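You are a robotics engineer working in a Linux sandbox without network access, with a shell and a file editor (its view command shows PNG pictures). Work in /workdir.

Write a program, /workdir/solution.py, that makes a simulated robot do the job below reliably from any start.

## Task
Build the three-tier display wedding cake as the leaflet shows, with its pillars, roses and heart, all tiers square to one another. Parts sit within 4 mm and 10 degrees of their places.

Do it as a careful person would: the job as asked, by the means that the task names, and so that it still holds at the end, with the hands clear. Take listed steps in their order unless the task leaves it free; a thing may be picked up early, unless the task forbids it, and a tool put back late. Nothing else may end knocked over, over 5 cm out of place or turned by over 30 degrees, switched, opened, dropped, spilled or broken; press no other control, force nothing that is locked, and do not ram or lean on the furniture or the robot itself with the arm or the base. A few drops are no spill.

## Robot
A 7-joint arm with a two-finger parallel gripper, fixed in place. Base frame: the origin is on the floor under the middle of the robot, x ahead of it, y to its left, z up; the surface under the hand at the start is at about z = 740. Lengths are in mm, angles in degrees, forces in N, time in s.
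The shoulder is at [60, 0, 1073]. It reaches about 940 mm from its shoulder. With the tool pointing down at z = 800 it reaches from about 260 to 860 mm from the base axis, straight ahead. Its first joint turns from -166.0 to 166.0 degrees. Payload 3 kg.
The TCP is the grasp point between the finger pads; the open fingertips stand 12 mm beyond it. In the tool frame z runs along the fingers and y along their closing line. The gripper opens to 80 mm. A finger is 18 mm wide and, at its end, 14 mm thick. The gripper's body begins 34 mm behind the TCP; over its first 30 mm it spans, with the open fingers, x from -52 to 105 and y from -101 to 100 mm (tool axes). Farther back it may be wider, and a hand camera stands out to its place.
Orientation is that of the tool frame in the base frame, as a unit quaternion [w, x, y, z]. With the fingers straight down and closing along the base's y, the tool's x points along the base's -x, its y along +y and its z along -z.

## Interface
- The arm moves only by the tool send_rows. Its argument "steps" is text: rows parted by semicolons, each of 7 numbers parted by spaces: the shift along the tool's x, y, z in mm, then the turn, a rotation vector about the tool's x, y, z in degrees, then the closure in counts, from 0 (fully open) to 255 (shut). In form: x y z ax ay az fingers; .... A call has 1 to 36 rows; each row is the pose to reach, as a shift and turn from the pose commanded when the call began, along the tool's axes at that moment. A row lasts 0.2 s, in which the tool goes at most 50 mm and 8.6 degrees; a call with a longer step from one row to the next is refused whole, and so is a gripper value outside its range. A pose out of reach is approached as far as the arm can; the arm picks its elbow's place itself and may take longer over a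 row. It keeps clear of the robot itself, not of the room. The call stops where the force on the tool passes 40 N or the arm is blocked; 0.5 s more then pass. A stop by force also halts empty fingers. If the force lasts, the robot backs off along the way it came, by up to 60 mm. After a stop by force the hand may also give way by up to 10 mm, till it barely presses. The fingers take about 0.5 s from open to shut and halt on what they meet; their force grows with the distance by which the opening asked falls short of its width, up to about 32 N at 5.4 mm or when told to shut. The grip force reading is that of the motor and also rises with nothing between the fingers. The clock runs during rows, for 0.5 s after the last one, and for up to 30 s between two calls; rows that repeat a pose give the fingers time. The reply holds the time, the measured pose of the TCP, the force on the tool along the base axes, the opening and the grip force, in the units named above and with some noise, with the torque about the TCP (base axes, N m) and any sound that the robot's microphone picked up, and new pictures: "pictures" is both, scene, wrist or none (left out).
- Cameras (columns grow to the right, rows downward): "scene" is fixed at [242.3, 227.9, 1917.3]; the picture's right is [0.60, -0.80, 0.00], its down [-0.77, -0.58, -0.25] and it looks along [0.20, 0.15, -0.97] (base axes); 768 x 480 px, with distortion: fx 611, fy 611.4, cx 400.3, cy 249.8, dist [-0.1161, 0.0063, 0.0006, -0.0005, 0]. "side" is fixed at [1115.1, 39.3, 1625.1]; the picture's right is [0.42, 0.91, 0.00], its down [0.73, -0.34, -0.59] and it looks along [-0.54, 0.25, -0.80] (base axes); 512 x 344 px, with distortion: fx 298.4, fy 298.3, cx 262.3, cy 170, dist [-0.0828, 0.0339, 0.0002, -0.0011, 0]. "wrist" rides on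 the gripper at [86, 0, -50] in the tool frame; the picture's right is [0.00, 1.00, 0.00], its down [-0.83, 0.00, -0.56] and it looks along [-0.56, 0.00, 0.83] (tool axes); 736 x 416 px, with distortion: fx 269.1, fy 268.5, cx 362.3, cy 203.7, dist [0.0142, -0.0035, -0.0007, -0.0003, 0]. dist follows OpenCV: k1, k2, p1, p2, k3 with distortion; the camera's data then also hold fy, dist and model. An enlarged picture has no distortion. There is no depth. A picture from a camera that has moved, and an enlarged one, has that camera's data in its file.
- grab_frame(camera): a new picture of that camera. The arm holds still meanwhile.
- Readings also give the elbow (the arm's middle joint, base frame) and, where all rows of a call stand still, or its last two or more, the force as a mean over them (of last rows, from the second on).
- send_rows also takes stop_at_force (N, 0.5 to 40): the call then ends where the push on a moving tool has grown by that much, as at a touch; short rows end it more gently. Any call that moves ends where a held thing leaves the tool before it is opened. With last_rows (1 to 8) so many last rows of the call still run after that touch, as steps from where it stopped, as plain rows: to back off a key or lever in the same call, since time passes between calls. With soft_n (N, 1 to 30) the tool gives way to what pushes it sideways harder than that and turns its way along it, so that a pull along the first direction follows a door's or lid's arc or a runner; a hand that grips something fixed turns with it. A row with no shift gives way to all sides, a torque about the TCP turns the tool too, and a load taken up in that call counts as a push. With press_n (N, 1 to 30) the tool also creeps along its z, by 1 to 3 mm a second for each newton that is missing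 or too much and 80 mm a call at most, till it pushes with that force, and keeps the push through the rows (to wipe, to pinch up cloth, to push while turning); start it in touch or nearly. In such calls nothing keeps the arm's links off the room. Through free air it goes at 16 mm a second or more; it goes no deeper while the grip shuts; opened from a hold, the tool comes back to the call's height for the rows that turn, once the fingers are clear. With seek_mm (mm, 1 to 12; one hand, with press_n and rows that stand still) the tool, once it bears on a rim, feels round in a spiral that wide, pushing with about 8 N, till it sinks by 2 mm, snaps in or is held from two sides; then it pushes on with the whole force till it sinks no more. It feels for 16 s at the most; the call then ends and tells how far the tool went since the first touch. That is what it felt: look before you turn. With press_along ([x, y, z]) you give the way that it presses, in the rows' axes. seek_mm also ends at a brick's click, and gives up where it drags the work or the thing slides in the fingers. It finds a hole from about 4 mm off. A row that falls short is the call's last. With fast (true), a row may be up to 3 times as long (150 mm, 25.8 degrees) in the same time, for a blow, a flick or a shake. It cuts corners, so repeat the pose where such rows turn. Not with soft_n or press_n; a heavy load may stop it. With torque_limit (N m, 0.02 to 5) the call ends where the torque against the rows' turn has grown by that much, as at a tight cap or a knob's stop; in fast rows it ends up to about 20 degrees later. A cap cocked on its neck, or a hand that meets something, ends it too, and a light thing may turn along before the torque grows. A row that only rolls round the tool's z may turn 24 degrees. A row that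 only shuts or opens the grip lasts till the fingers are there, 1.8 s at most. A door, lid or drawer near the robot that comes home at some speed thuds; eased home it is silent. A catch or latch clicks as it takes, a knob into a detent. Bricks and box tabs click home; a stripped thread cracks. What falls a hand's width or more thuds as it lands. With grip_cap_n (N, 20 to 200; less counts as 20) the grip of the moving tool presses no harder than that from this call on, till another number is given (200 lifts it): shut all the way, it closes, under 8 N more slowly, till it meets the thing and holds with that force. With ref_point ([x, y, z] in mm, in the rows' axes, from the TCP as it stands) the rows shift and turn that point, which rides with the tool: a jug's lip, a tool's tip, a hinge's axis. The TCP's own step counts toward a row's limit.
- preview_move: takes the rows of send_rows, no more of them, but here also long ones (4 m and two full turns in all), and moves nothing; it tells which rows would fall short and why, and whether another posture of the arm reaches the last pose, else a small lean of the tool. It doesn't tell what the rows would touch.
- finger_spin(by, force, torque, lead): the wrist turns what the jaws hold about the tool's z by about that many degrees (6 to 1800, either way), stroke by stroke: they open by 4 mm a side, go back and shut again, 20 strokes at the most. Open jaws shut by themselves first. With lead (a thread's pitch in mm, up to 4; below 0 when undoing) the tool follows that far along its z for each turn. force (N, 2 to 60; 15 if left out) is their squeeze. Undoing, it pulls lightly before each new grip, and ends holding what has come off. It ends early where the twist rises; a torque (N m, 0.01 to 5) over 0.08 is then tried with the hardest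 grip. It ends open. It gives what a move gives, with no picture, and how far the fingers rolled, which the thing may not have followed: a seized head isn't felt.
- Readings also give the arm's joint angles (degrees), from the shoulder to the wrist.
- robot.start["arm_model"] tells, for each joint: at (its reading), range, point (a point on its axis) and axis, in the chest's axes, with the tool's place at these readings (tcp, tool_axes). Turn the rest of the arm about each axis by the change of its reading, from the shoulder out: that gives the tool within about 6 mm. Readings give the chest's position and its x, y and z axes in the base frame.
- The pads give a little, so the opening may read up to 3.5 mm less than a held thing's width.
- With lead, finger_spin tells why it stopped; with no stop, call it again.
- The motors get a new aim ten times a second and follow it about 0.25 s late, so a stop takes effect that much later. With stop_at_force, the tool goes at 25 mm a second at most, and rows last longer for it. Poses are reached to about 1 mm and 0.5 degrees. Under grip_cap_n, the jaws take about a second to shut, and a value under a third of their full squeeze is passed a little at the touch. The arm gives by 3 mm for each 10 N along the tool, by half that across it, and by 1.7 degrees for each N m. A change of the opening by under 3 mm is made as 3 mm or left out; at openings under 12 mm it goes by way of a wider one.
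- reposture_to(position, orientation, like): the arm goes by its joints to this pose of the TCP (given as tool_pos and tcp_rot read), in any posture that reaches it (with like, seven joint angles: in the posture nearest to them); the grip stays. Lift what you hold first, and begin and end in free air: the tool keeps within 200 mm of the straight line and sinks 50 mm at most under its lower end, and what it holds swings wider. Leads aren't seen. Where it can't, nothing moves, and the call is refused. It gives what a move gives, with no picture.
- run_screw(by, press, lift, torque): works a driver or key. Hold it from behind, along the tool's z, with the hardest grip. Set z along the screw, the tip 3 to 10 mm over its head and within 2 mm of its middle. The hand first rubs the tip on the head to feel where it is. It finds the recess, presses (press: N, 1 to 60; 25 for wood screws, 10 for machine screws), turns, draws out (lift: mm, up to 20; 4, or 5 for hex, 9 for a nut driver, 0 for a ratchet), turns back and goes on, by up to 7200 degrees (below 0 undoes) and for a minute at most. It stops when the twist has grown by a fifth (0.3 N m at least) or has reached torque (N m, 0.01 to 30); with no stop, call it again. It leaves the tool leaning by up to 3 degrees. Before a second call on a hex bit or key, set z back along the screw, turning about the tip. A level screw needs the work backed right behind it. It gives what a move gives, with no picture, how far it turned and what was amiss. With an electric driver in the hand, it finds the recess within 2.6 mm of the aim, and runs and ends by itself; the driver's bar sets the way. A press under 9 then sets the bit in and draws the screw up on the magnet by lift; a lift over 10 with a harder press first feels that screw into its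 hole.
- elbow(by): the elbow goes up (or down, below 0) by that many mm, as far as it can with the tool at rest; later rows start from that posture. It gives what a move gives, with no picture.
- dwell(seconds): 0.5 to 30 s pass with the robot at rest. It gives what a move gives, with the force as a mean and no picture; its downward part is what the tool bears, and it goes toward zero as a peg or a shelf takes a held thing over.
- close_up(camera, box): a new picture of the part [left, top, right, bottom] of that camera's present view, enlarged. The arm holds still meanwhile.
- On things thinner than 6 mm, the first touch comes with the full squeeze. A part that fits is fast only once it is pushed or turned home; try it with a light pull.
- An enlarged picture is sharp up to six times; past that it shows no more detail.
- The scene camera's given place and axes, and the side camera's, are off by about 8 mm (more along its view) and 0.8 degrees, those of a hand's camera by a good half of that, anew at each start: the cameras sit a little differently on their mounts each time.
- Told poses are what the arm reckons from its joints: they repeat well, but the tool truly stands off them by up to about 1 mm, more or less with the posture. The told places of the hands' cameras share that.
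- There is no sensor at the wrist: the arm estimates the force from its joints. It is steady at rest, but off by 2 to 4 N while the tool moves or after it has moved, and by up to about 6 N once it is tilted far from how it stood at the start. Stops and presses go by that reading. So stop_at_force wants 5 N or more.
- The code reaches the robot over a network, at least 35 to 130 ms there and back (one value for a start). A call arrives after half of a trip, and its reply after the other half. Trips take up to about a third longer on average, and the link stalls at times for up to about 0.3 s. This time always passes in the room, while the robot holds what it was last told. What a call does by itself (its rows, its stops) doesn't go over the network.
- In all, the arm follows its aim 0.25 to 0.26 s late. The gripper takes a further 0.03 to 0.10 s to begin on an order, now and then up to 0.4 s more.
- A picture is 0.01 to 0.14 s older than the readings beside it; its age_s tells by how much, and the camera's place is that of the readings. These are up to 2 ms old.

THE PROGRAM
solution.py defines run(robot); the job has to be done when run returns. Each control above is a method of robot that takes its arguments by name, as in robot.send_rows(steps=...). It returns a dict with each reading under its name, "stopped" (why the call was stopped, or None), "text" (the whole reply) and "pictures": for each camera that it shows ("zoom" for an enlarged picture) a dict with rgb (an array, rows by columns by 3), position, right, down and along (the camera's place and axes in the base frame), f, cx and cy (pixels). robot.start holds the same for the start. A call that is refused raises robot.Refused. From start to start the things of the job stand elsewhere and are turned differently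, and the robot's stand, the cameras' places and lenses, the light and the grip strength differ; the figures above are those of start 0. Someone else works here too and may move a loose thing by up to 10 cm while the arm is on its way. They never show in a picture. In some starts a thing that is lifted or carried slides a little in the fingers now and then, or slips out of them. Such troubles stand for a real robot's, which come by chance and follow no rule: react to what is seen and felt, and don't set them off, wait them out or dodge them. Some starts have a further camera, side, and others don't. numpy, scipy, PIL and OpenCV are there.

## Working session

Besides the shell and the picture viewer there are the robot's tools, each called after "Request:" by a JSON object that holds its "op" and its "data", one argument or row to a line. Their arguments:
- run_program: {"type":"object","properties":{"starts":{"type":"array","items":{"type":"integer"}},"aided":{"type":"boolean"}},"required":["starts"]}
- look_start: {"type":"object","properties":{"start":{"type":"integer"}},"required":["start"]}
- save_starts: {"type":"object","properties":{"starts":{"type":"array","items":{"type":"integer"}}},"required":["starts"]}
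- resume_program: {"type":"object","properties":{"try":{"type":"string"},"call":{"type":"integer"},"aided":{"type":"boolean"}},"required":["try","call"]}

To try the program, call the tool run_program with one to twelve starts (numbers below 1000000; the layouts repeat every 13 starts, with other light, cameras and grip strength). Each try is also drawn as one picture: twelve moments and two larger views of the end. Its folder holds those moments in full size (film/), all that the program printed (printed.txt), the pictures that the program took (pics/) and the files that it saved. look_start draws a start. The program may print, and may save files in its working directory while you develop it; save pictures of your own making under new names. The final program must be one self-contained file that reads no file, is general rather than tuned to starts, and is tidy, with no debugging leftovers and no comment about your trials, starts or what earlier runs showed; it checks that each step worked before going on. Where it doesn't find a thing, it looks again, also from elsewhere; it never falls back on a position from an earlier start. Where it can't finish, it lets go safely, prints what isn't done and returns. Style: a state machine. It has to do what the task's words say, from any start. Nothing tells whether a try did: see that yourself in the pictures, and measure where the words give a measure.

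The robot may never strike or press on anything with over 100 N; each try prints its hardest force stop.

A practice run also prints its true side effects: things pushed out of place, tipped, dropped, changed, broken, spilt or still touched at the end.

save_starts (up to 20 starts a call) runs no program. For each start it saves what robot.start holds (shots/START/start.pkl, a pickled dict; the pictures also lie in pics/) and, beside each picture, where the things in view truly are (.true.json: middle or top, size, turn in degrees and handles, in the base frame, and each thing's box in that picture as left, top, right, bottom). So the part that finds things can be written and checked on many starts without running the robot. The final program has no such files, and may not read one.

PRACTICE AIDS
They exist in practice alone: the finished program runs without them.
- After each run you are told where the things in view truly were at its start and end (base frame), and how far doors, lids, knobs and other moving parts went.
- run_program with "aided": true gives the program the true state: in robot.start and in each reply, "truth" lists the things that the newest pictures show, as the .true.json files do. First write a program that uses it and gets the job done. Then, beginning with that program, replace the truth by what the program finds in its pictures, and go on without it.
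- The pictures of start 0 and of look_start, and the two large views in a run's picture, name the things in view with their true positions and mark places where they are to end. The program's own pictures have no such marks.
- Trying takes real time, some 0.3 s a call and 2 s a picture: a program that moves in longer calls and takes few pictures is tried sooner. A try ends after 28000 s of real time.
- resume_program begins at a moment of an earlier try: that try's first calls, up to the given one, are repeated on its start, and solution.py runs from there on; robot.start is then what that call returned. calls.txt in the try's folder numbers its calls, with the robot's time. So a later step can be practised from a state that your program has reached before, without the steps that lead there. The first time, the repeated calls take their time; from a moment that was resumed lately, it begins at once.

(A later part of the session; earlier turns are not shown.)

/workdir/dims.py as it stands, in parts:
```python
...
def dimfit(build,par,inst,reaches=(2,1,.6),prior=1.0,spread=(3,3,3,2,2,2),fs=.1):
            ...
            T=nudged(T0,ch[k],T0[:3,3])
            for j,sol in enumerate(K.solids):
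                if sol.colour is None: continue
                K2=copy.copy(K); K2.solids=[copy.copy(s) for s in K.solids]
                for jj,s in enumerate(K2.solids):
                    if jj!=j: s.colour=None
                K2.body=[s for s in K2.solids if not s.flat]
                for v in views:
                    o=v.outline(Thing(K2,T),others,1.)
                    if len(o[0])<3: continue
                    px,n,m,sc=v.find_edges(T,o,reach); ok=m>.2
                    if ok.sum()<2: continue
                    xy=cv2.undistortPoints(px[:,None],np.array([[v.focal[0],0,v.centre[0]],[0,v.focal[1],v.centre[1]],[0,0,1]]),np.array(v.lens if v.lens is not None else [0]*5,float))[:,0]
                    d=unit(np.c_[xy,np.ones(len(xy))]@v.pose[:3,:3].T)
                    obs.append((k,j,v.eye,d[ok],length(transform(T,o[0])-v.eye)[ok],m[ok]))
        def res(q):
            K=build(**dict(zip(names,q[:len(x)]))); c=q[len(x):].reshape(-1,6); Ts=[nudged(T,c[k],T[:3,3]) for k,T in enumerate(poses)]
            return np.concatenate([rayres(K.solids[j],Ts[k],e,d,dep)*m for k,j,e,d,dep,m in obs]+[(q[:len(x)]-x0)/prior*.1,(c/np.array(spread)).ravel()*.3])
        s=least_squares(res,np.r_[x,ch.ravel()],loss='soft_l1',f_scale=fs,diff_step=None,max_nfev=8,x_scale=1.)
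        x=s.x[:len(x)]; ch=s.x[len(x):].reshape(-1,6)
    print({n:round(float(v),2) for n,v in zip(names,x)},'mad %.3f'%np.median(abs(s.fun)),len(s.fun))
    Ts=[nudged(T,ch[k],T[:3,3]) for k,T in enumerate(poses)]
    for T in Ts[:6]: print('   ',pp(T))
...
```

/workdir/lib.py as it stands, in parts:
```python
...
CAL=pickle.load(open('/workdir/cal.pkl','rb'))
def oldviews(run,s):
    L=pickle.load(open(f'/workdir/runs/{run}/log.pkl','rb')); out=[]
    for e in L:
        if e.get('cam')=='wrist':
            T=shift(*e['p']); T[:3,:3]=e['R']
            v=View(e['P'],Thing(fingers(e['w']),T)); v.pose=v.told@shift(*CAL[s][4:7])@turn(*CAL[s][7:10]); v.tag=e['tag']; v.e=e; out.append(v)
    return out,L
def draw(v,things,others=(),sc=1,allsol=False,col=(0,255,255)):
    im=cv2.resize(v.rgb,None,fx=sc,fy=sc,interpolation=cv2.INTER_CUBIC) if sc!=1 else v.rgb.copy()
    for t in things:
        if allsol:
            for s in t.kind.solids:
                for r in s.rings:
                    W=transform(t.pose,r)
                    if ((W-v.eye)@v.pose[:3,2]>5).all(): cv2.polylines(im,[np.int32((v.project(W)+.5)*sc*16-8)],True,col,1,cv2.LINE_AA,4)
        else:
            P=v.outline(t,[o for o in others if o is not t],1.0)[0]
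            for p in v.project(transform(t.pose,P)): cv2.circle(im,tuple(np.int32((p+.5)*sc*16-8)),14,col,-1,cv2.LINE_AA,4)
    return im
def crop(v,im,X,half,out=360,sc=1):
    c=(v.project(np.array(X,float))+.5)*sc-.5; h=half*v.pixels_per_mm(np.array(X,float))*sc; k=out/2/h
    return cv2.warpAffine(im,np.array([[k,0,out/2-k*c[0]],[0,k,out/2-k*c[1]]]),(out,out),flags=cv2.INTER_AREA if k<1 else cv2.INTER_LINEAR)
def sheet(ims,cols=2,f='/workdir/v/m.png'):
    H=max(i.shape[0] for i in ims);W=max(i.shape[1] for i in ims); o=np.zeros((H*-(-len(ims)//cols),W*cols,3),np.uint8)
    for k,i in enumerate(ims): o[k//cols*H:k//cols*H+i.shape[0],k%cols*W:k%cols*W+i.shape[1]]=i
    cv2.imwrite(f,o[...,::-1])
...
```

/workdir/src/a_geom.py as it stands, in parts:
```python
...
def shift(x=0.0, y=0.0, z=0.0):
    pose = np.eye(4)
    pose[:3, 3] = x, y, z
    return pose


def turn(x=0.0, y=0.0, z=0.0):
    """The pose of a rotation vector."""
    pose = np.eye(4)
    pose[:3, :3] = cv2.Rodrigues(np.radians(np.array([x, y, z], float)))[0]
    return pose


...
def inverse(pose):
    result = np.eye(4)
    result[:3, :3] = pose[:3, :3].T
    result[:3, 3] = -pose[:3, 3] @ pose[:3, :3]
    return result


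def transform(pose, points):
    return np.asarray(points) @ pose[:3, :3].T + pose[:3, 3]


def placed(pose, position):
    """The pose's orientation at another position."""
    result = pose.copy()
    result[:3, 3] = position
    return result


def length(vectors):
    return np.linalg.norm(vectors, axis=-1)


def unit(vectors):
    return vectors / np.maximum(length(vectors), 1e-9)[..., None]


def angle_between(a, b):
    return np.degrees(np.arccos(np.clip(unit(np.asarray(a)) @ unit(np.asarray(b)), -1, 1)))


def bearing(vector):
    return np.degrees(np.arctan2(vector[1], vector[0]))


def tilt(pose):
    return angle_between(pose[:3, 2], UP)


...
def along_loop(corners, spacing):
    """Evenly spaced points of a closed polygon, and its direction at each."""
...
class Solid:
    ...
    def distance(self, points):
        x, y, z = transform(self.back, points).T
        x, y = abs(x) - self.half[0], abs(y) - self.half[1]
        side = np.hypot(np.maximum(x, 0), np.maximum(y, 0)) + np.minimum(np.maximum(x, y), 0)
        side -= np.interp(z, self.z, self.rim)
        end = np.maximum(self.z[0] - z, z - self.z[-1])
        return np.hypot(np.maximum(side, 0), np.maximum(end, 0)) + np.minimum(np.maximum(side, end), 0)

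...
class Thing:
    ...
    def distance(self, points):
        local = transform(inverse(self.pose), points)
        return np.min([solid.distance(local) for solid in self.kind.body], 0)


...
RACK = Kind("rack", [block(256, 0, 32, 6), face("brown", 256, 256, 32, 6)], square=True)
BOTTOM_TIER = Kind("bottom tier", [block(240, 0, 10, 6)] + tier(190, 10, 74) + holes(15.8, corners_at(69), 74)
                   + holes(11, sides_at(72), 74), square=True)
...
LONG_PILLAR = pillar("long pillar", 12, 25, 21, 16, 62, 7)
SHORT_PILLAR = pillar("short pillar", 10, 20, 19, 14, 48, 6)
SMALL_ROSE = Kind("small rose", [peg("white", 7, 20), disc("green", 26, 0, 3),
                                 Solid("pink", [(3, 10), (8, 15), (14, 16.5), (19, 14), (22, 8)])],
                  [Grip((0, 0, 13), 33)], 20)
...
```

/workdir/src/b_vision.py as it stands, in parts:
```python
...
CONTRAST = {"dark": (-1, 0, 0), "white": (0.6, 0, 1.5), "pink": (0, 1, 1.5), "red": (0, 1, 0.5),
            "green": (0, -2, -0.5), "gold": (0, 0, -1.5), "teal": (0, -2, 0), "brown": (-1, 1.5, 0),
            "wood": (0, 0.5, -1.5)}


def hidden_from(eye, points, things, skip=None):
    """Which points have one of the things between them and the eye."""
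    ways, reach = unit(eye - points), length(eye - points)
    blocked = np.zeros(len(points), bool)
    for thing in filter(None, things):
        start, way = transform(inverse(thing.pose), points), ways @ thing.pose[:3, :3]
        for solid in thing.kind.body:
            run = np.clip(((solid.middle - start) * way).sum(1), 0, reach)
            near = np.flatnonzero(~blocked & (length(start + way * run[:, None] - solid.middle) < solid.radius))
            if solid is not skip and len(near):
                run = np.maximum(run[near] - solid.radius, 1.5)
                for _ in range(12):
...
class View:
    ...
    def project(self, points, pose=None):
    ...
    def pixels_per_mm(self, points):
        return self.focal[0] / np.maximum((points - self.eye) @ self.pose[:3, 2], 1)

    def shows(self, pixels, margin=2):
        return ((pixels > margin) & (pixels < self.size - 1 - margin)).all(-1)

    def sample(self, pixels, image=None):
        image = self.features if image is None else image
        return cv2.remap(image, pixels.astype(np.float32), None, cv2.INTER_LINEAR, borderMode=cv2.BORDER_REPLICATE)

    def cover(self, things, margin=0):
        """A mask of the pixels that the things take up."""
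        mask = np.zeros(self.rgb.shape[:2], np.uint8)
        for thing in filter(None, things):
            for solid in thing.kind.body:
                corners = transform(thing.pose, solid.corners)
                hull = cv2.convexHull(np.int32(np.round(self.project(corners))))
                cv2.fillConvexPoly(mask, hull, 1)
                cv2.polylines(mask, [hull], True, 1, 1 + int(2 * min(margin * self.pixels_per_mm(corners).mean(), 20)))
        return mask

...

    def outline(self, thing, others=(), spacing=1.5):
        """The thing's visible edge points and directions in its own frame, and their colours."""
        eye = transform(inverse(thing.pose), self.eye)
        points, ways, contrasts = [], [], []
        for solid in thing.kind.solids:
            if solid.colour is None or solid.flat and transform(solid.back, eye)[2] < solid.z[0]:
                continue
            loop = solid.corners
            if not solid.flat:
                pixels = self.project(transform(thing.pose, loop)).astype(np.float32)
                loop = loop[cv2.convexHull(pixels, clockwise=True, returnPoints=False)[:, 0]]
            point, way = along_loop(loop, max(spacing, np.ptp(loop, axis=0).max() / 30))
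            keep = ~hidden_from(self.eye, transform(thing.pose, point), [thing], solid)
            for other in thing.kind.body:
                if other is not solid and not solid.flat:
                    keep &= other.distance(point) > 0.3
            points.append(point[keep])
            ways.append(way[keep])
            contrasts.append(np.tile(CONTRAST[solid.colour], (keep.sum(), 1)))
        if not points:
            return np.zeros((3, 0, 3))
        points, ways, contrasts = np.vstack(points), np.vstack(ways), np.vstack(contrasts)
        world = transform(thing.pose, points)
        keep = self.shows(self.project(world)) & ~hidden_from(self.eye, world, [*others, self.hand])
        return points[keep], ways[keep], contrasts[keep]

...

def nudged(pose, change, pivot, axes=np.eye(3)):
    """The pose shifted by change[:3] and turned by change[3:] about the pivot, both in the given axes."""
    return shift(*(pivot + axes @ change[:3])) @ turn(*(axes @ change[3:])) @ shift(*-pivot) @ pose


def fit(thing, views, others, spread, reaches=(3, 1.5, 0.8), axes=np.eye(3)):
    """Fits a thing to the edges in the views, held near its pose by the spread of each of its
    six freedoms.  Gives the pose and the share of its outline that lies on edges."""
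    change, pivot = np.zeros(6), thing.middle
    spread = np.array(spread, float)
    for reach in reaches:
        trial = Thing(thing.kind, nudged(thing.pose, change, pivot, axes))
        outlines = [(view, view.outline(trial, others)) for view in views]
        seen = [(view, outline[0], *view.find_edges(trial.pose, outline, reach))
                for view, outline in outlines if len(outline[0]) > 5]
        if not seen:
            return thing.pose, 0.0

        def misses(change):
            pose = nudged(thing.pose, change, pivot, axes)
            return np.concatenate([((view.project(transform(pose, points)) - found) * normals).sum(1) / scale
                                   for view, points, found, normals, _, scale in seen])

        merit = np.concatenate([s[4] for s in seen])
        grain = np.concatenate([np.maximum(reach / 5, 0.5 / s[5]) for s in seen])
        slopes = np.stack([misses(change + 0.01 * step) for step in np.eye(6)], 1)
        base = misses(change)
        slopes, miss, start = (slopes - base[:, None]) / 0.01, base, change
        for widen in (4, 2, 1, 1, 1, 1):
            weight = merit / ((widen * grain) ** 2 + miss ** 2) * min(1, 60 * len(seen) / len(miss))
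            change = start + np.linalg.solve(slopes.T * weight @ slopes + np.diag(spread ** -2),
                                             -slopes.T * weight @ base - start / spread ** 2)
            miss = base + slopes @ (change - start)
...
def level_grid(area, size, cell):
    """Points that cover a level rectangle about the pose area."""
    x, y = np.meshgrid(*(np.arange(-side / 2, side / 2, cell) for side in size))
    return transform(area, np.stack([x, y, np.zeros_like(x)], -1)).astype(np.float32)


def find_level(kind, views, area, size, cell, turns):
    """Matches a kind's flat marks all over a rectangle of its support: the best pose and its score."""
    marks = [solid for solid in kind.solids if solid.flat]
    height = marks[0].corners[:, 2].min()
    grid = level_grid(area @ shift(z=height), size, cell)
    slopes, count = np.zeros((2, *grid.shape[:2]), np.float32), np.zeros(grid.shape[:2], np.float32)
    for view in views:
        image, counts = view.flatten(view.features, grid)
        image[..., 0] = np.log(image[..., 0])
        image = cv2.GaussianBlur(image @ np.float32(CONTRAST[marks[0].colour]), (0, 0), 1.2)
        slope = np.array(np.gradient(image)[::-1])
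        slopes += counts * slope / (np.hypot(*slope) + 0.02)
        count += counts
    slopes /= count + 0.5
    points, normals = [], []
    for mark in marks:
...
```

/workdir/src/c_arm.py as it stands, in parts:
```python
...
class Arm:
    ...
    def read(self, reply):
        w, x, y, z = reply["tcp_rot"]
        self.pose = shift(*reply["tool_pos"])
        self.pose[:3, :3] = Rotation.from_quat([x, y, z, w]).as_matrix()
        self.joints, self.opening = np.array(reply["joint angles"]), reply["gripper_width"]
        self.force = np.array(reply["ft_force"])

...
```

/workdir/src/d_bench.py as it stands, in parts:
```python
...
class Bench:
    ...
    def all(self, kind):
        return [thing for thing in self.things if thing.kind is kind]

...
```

View /workdir/v/m.png

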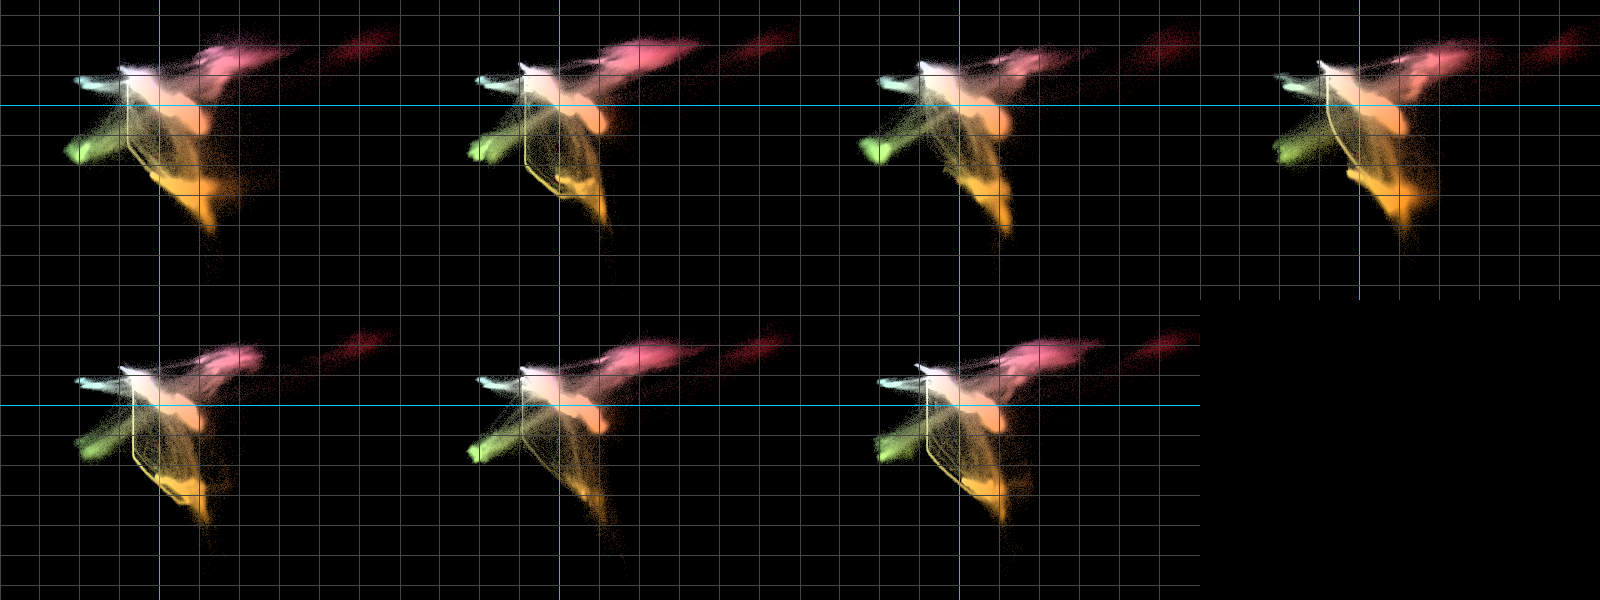

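```bash
cd /workdir; python3 - <<'E'
s=open('src/b_vision.py').read()
s=s.replace('''"wood": (0, 0.5, -1.5)}
''','''"wood": (0, 0.5, -1.5)}
# Each colour's (redness, blueness), less that of the table.
TINT = {"wood": (0, 0), "brown": (0.16, -0.08), "teal": (-0.36, 0.14), "white": (-0.12, 0.16), "pink": (0.35, 0.3),
        "red": (0.95, 0.4), "green": (-0.32, -0.24), "gold": (0.12, -0.55)}
# How far petals and leaves stray from their model.
ROUGHNESS = {"pink": 1.0, "red": 1.3, "green": 2.0}


def likeness(tints, colour):
    """From -1 to 1: how much nearer the tints are to this colour than to any other."""
    gaps = {name: length(tints - np.float32(tint)) for name, tint in TINT.items()}
    own = gaps.pop(colour)
    return np.clip((np.min(list(gaps.values()), 0) - own) / 0.1, -1, 1)
''')
i=s.index('    def cover(self'); j=s.index('    def outline(self')
s=s[:i]+'''    def heights(self, things):
        """For each pixel, the top of the highest thing or finger that it shows."""
        image = np.zeros(self.rgb.shape[:2], np.float32)
        pieces = [transform(thing.pose, solid.corners) for thing in filter(None, [*things, self.hand])
                  for solid in thing.kind.body]
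        for corners in sorted(pieces, key=lambda corners: corners[:, 2].max()):
            hull = cv2.convexHull(np.int32(np.round(self.project(corners))))
            cv2.fillConvexPoly(image, hull, corners[:, 2].max())
        return cv2.dilate(image, np.ones((5, 5)))

    def flatten(self, grid, things=()):
        """The features at the points of a grid, and where no finger or higher thing is in the way."""
        pixels = self.project(grid)
        return self.sample(pixels), self.shows(pixels) & (self.sample(pixels, self.heights(things)) < grid[..., 2])

'''+s[j:]
s=s.replace('view.flatten(view.features, grid)','view.flatten(grid)')
i=s.index('    def outline(self'); j=s.index('def nudged')
s=s[:i]+'''    def outline(self, thing, others):
        """The thing's visible edge points, a row each: place and direction in its own frame,
        contrast and roughness."""
        eye = transform(inverse(thing.pose), self.eye)
        rows = [np.zeros((0, 10))]
        for solid in thing.kind.solids:
            if solid.colour is None or solid.flat and transform(solid.back, eye)[2] < solid.z[0]:
                continue
            loop = solid.corners
            if not solid.flat:
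                pixels = self.project(transform(thing.pose, loop)).astype(np.float32)
                loop = loop[cv2.convexHull(pixels, clockwise=True, returnPoints=False)[:, 0]]
            points, ways = along_loop(loop, max(1.2, np.ptp(loop, axis=0).max() / 30))
            keep = ~hidden_from(self.eye, transform(thing.pose, points), [thing], solid)
            for other in thing.kind.body:
                if other is not solid and not solid.flat:
                    keep &= other.distance(points) > 0.3
            look = np.tile([*CONTRAST[solid.colour], ROUGHNESS.get(solid.colour, 0)], (len(points), 1))
            rows.append(np.hstack([points, ways, look])[keep])
        rows = np.vstack(rows)
        points = transform(thing.pose, rows[:, :3])
        return rows[self.shows(self.project(points)) & ~hidden_from(self.eye, points, [*others, self.hand])]

    def find_edges(self, pose, outline, reach):
        """Looks across the outline for the likeliest edges.  Gives their pixels, their normals,
        their merits from 0 to 1 and the picture's scale at each."""
        points, contrasts = transform(pose, outline[:, :3]), outline[:, None, 6:9]
        pixels, scale = self.project(points), self.pixels_per_mm(points)
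        along = unit(self.project(transform(pose, outline[:, :3] + 0.1 * outline[:, 3:6])) - pixels)
        normals = along[:, ::-1] * [-1, 1]
        step = np.maximum(np.maximum(reach, 2 * outline[:, 9]) * scale / 12, 0.35)
        offsets = np.arange(-14, 15)
        lines = pixels[:, None] + normals[:, None] * (step[:, None] * offsets)[..., None]
        sideways = (along * np.maximum(0.4 * scale, 1)[:, None])[:, None]
        profile = np.mean([self.sample(lines + k * sideways) for k in (-1, -0.5, 0, 0.5, 1)], 0)
        change = (profile[:, :-2] - profile[:, 2:]) * np.maximum(1.2 / step, 1)[:, None, None]
        change[..., 0] /= profile[..., 0].mean(1, keepdims=True)
        change[outline[:, 9] > 0, :, 0] *= 0.2
        strength = np.maximum((change * contrasts).sum(2), 0) + 0.5 * length(change)
        before, here, after = strength[:, :-2], strength[:, 1:-1], strength[:, 2:]
        merit = np.where((here >= before) & (here > after), here / (here + 0.2), 0)
        best = np.argmax(merit * np.exp(-0.5 * (offsets[2:-2] / 8) ** 2), 1)
        before, here, after, merit = (a[np.arange(len(best)), best] for a in (before, here, after, merit))
        between = np.clip(0.5 * (after - before) / np.maximum(2 * here - before - after, 1e-9), -1, 1)
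        return pixels + normals * ((offsets[2:-2][best] + between) * step)[:, None], normals, merit, scale


'''+s[j:]
s=s.replace('''        seen = [(view, outline[0], *view.find_edges(trial.pose, outline, reach))
                for view, outline in outlines if len(outline[0]) > 5]''','''        seen = [(view, outline, *view.find_edges(trial.pose, outline, reach))
                for view, outline in outlines if len(outline) > 5]''')
s=s.replace('''((view.project(transform(pose, points)) - found) * normals).sum(1) / scale
                                   for view, points, found, normals, _, scale in seen])''','''((view.project(transform(pose, outline[:, :3])) - found) * normals).sum(1) / scale
                                   for view, outline, found, normals, _, scale in seen])''')
s=s.replace('np.maximum(reach / 5, 0.5 / s[5]) for s in seen','np.maximum(np.maximum(reach / 5, s[1][:, 9]), 0.5 / s[5]) for s in seen')
s+='''

def match(kind, views, others, table_tint, poses, offsets):
    """Scores a part's colours and outline in each of the poses (all with the same middle),
    shifted by each of the offsets.  A perfect match in all views scores about 1."""
    middle = transform(poses[0], kind.middle)
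    solids = [solid for solid in kind.body if solid.colour]
    colours = sorted({solid.colour for solid in solids})
    cell = kind.radius / 24
    slack = int(1.3 * length(offsets).max() / cell) + 2
    scores, area = np.zeros((len(poses), len(offsets))), 0
    for view in views:
        plane = placed(view.pose, middle)
        back, depth = inverse(view.pose), (middle - view.eye) @ view.pose[:3, 2]

        def cells(points):
            local = transform(back, points)
            return (local[..., :2] * depth / local[..., 2:] - transform(back, middle)[:2]) / cell

        grid = level_grid(plane, [(64 + 2 * slack) * cell] * 2, cell)
        pixels = view.project(grid)
        blur = max(0.4 * cell * view.pixels_per_mm(middle), 0.3)
        image = view.sample(pixels, cv2.GaussianBlur(view.features, (0, 0), blur))
        image[..., 0] = np.log(image[..., 0])
        edges = length(np.hypot(*np.gradient(image, axis=(0, 1))))
        edges = cv2.GaussianBlur(edges / (edges + 0.04), (0, 0), 0.7)
        layers = np.dstack([likeness(image[..., 1:] - table_tint, colour) for colour in colours]
                           + [2 * (edges - edges.mean())])
        higher = [thing for thing in others if transform(thing.pose, thing.kind.corners)[:, 2].max() > middle[2]]
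        lifted = (grid + 12 * unit(view.eye - grid)).reshape(-1, 3)
        layers[hidden_from(view.eye, lifted, [*higher, view.hand]).reshape(grid.shape[:2]) | ~view.shows(pixels)] = 0
        columns, rows = np.clip(np.round(cells(middle + offsets)).astype(int) + slack, 0, 2 * slack).T
        for index, pose in enumerate(poses):
            labels, rise = np.zeros((64, 64), np.uint8), transform(inverse(pose), view.eye)[2]
            for solid in sorted(solids, key=lambda solid: -abs(solid.middle[2] - rise)):
                hull = cv2.convexHull(np.int32(16 * (cells(transform(pose, solid.corners)) + 32)))
                cv2.fillConvexPoly(labels, hull, 1 + colours.index(solid.colour), shift=4)
            rim = (labels > 0) & (cv2.erode(labels, np.ones((2, 2))) == 0)
            template = np.dstack([labels == 1 + k for k in range(len(colours))] + [rim]).astype(np.float32)
            scores[index] += cv2.matchTemplate(layers.astype(np.float32), template, cv2.TM_CCORR)[rows, columns]
            area += np.count_nonzero(labels) / len(poses)
    return scores / area


def lattice(reach, step):
    """Points of a cubic grid within a ball."""
    line = np.arange(-(reach // step), reach // step + 1) * step
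    points = np.stack(np.meshgrid(line, line, line), -1).reshape(-1, 3)
    return points[length(points) <= reach]


def find_loose(kind, views, others, table_tint, near):
    """The pose of a small part that lies any way round near a point, and how well it fits."""
    rank = np.arange(160) + 0.5
    poses = [turn(z=137.508 * k) @ turn(y=np.degrees(np.arccos(1 - k / 80))) @ turn(z=roll)
             for k in rank for roll in (range(0, 180, 36) if kind.square else [0])]
    offsets = lattice(kind.radius, kind.radius / 12)
    tweaks = [turn(*way) for way in lattice(12, 6 if kind.square else 4.5) if kind.square or way[2] == 0]
    centred = shift(*-kind.middle)
    scores = match(kind, views, others, table_tint, [shift(*near) @ pose @ centred for pose in poses], offsets)
    results = []
    for index in np.argsort(-scores.max(1)):
        if all(angle_between(poses[index][:3, 2], other[1][:3, 2]) > 35 for other in results):
            middle, fine = near + offsets[scores[index].argmax()], lattice(kind.radius / 6, kind.radius / 24)
            trials = [shift(*middle) @ poses[index] @ tweak @ centred for tweak in tweaks]
            score = match(kind, views, others, table_tint, trials, fine)
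            trial, offset = np.unravel_index(score.argmax(), score.shape)
            pose, share = fit(Thing(kind, shift(*fine[offset]) @ trials[trial]), views, others, (2, 2, 2, 6, 6, 6))
            results.append((score.max() + share, pose, share, score.max()))
            if len(results) == 3:
                break
    return max(results, key=lambda result: result[0])[1:]
'''
open('src/b_vision.py','w').write(s)
s=open('lib.py').read()
s=s.replace("P=v.outline(t,[o for o in others if o is not t],1.0)[0]","P=v.outline(t,[o for o in others if o is not t])[:,:3]")
open('lib.py','w').write(s)
s=open('dims.py').read()
s=s.replace("others,1.)","others)").replace("len(o[0])<3","len(o)<3").replace("transform(T,o[0])","transform(T,o[:,:3])")
open('dims.py','w').write(s)
E
cat > rosedata.py <<'E'
from lib import *
REF={0:(.16,-.16),1:(.17,-.2),4:(.17,-.22),6:(.19,-.26),7:(.13,-.18),11:(.19,-.18),12:(.16,-.18)}
def cases():
  for s in REF:
    V,L=oldviews(f'004_start{s}',s); TT=L[-1]['T']
    cake=Thing(BOTTOM_TIER,shift(*CAL[s][:2],740)@turn(z=CAL[s][3]))
    lp=[t for t in TT if t['name']=='long pillar']; yaw=lp[0]['yaw']
    rack=Thing(RACK,shift(*np.mean([t['centre'][:2] for t in lp],0),740)@turn(z=yaw)@shift(y=-96))
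    W=[cake,rack]+[Thing(LONG_PILLAR if 'long' in t['name'] else SHORT_PILLAR,shift(*t['centre'][:2],772)) for t in TT if 'pillar' in t['name']]
    R=[v for v in V if v.tag=='rose']
    for k in range(0,len(R),3): yield s,R[k:k+3],W,R[k].e['thing']
E
cat > t.py <<'E'
from rosedata import *
ims=[]
for s,Z,W,t in cases():
    t0=time.time(); T,q,sc=find_loose(SMALL_ROSE,Z,W,np.float32(REF[s]),np.array(t['centre'])+[5,-4,6.])
    print(s,t['tilt'],t['yaw'],'err',transform(T,[0,0,1.])-t['centre'],'tilt %.1f az %.1f'%(tilt(T),bearing(T[:3,2])),round(q,2),round(sc,2),round(time.time()-t0,1))
    v=Z[0] if len(ims)%2 else Z[1]
    ims.append(crop(v,draw(v,[Thing(SMALL_ROSE,T)],W),t['centre'],30,260))
sheet(ims,6)
E
python3 t.py
```

```text
0 180 63.0 err [ 0.98  1.88 -0.59] tilt 179.0 az -79.6 0.96 0.62 3.0
0 90 -134.0 err [ 0.61  1.69 -0.05] tilt 89.7 az -43.9 0.98 0.65 3.1
0 76 46.0 err [0.41 0.44 0.11] tilt 75.8 az 123.4 0.96 0.72 3.0
1 5 69.0 err [ 0.71  1.82 -0.92] tilt 9.5 az -160.9 0.96 0.82 2.9
1 90 66.0 err [-0.79  1.23 -1.2 ] tilt 91.3 az -24.6 0.92 0.65 2.8
1 180 -42.0 err [-0.82  1.26 -0.93] tilt 178.1 az -107.0 0.89 0.61 3.0
1 4 -100.0 err [ 0.77  2.68 -0.12] tilt 12.2 az -74.7 0.96 0.84 2.9
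4 180 -89.0 err [ 0.67 -0.65 -0.39] tilt 178.6 az -158.7 0.97 0.61 3.0
4 180 150.0 err [ 0.93  0.03 -0.19] tilt 178.8 az 96.3 0.95 0.58 2.8
6 90 -137.0 err [ 0.43 -0.74 -1.15] tilt 89.9 az -47.9 0.98 0.66 3.4
6 69 -151.0 err [ 0.58 -0.36 -1.95] tilt 73.9 az -54.7 0.96 0.68 3.5
7 90 51.0 err [ 0.65  1.88 -1.47] tilt 88.2 az -38.9 0.97 0.71 3.1
7 90 -134.0 err [ 0.76  0.48 -0.25] tilt 90.3 az -45.2 0.96 0.64 3.2
11 6 -44.0 err [2.32 1.28 0.66] tilt 6.1 az 118.0 0.98 0.81 3.0
11 140 -159.0 err [ 1.65  1.87 -0.76] tilt 139.6 az 41.0 0.95 0.62 2.9
11 90 41.0 err [0.46 1.22 0.26] tilt 89.5 az -50.9 0.94 0.66 2.7
12 4 54.0 err [0.03 1.19 0.11] tilt 7.1 az 154.8 0.96 0.81 2.5
12 90 43.0 err [-0.82  1.56 -1.03] tilt 90.5 az -46.4 0.9 0.65 2.8
12 120 48.0 err [-0.35  0.61  0.9 ] tilt 119.1 az -49.5 0.98 0.69 2.9
```

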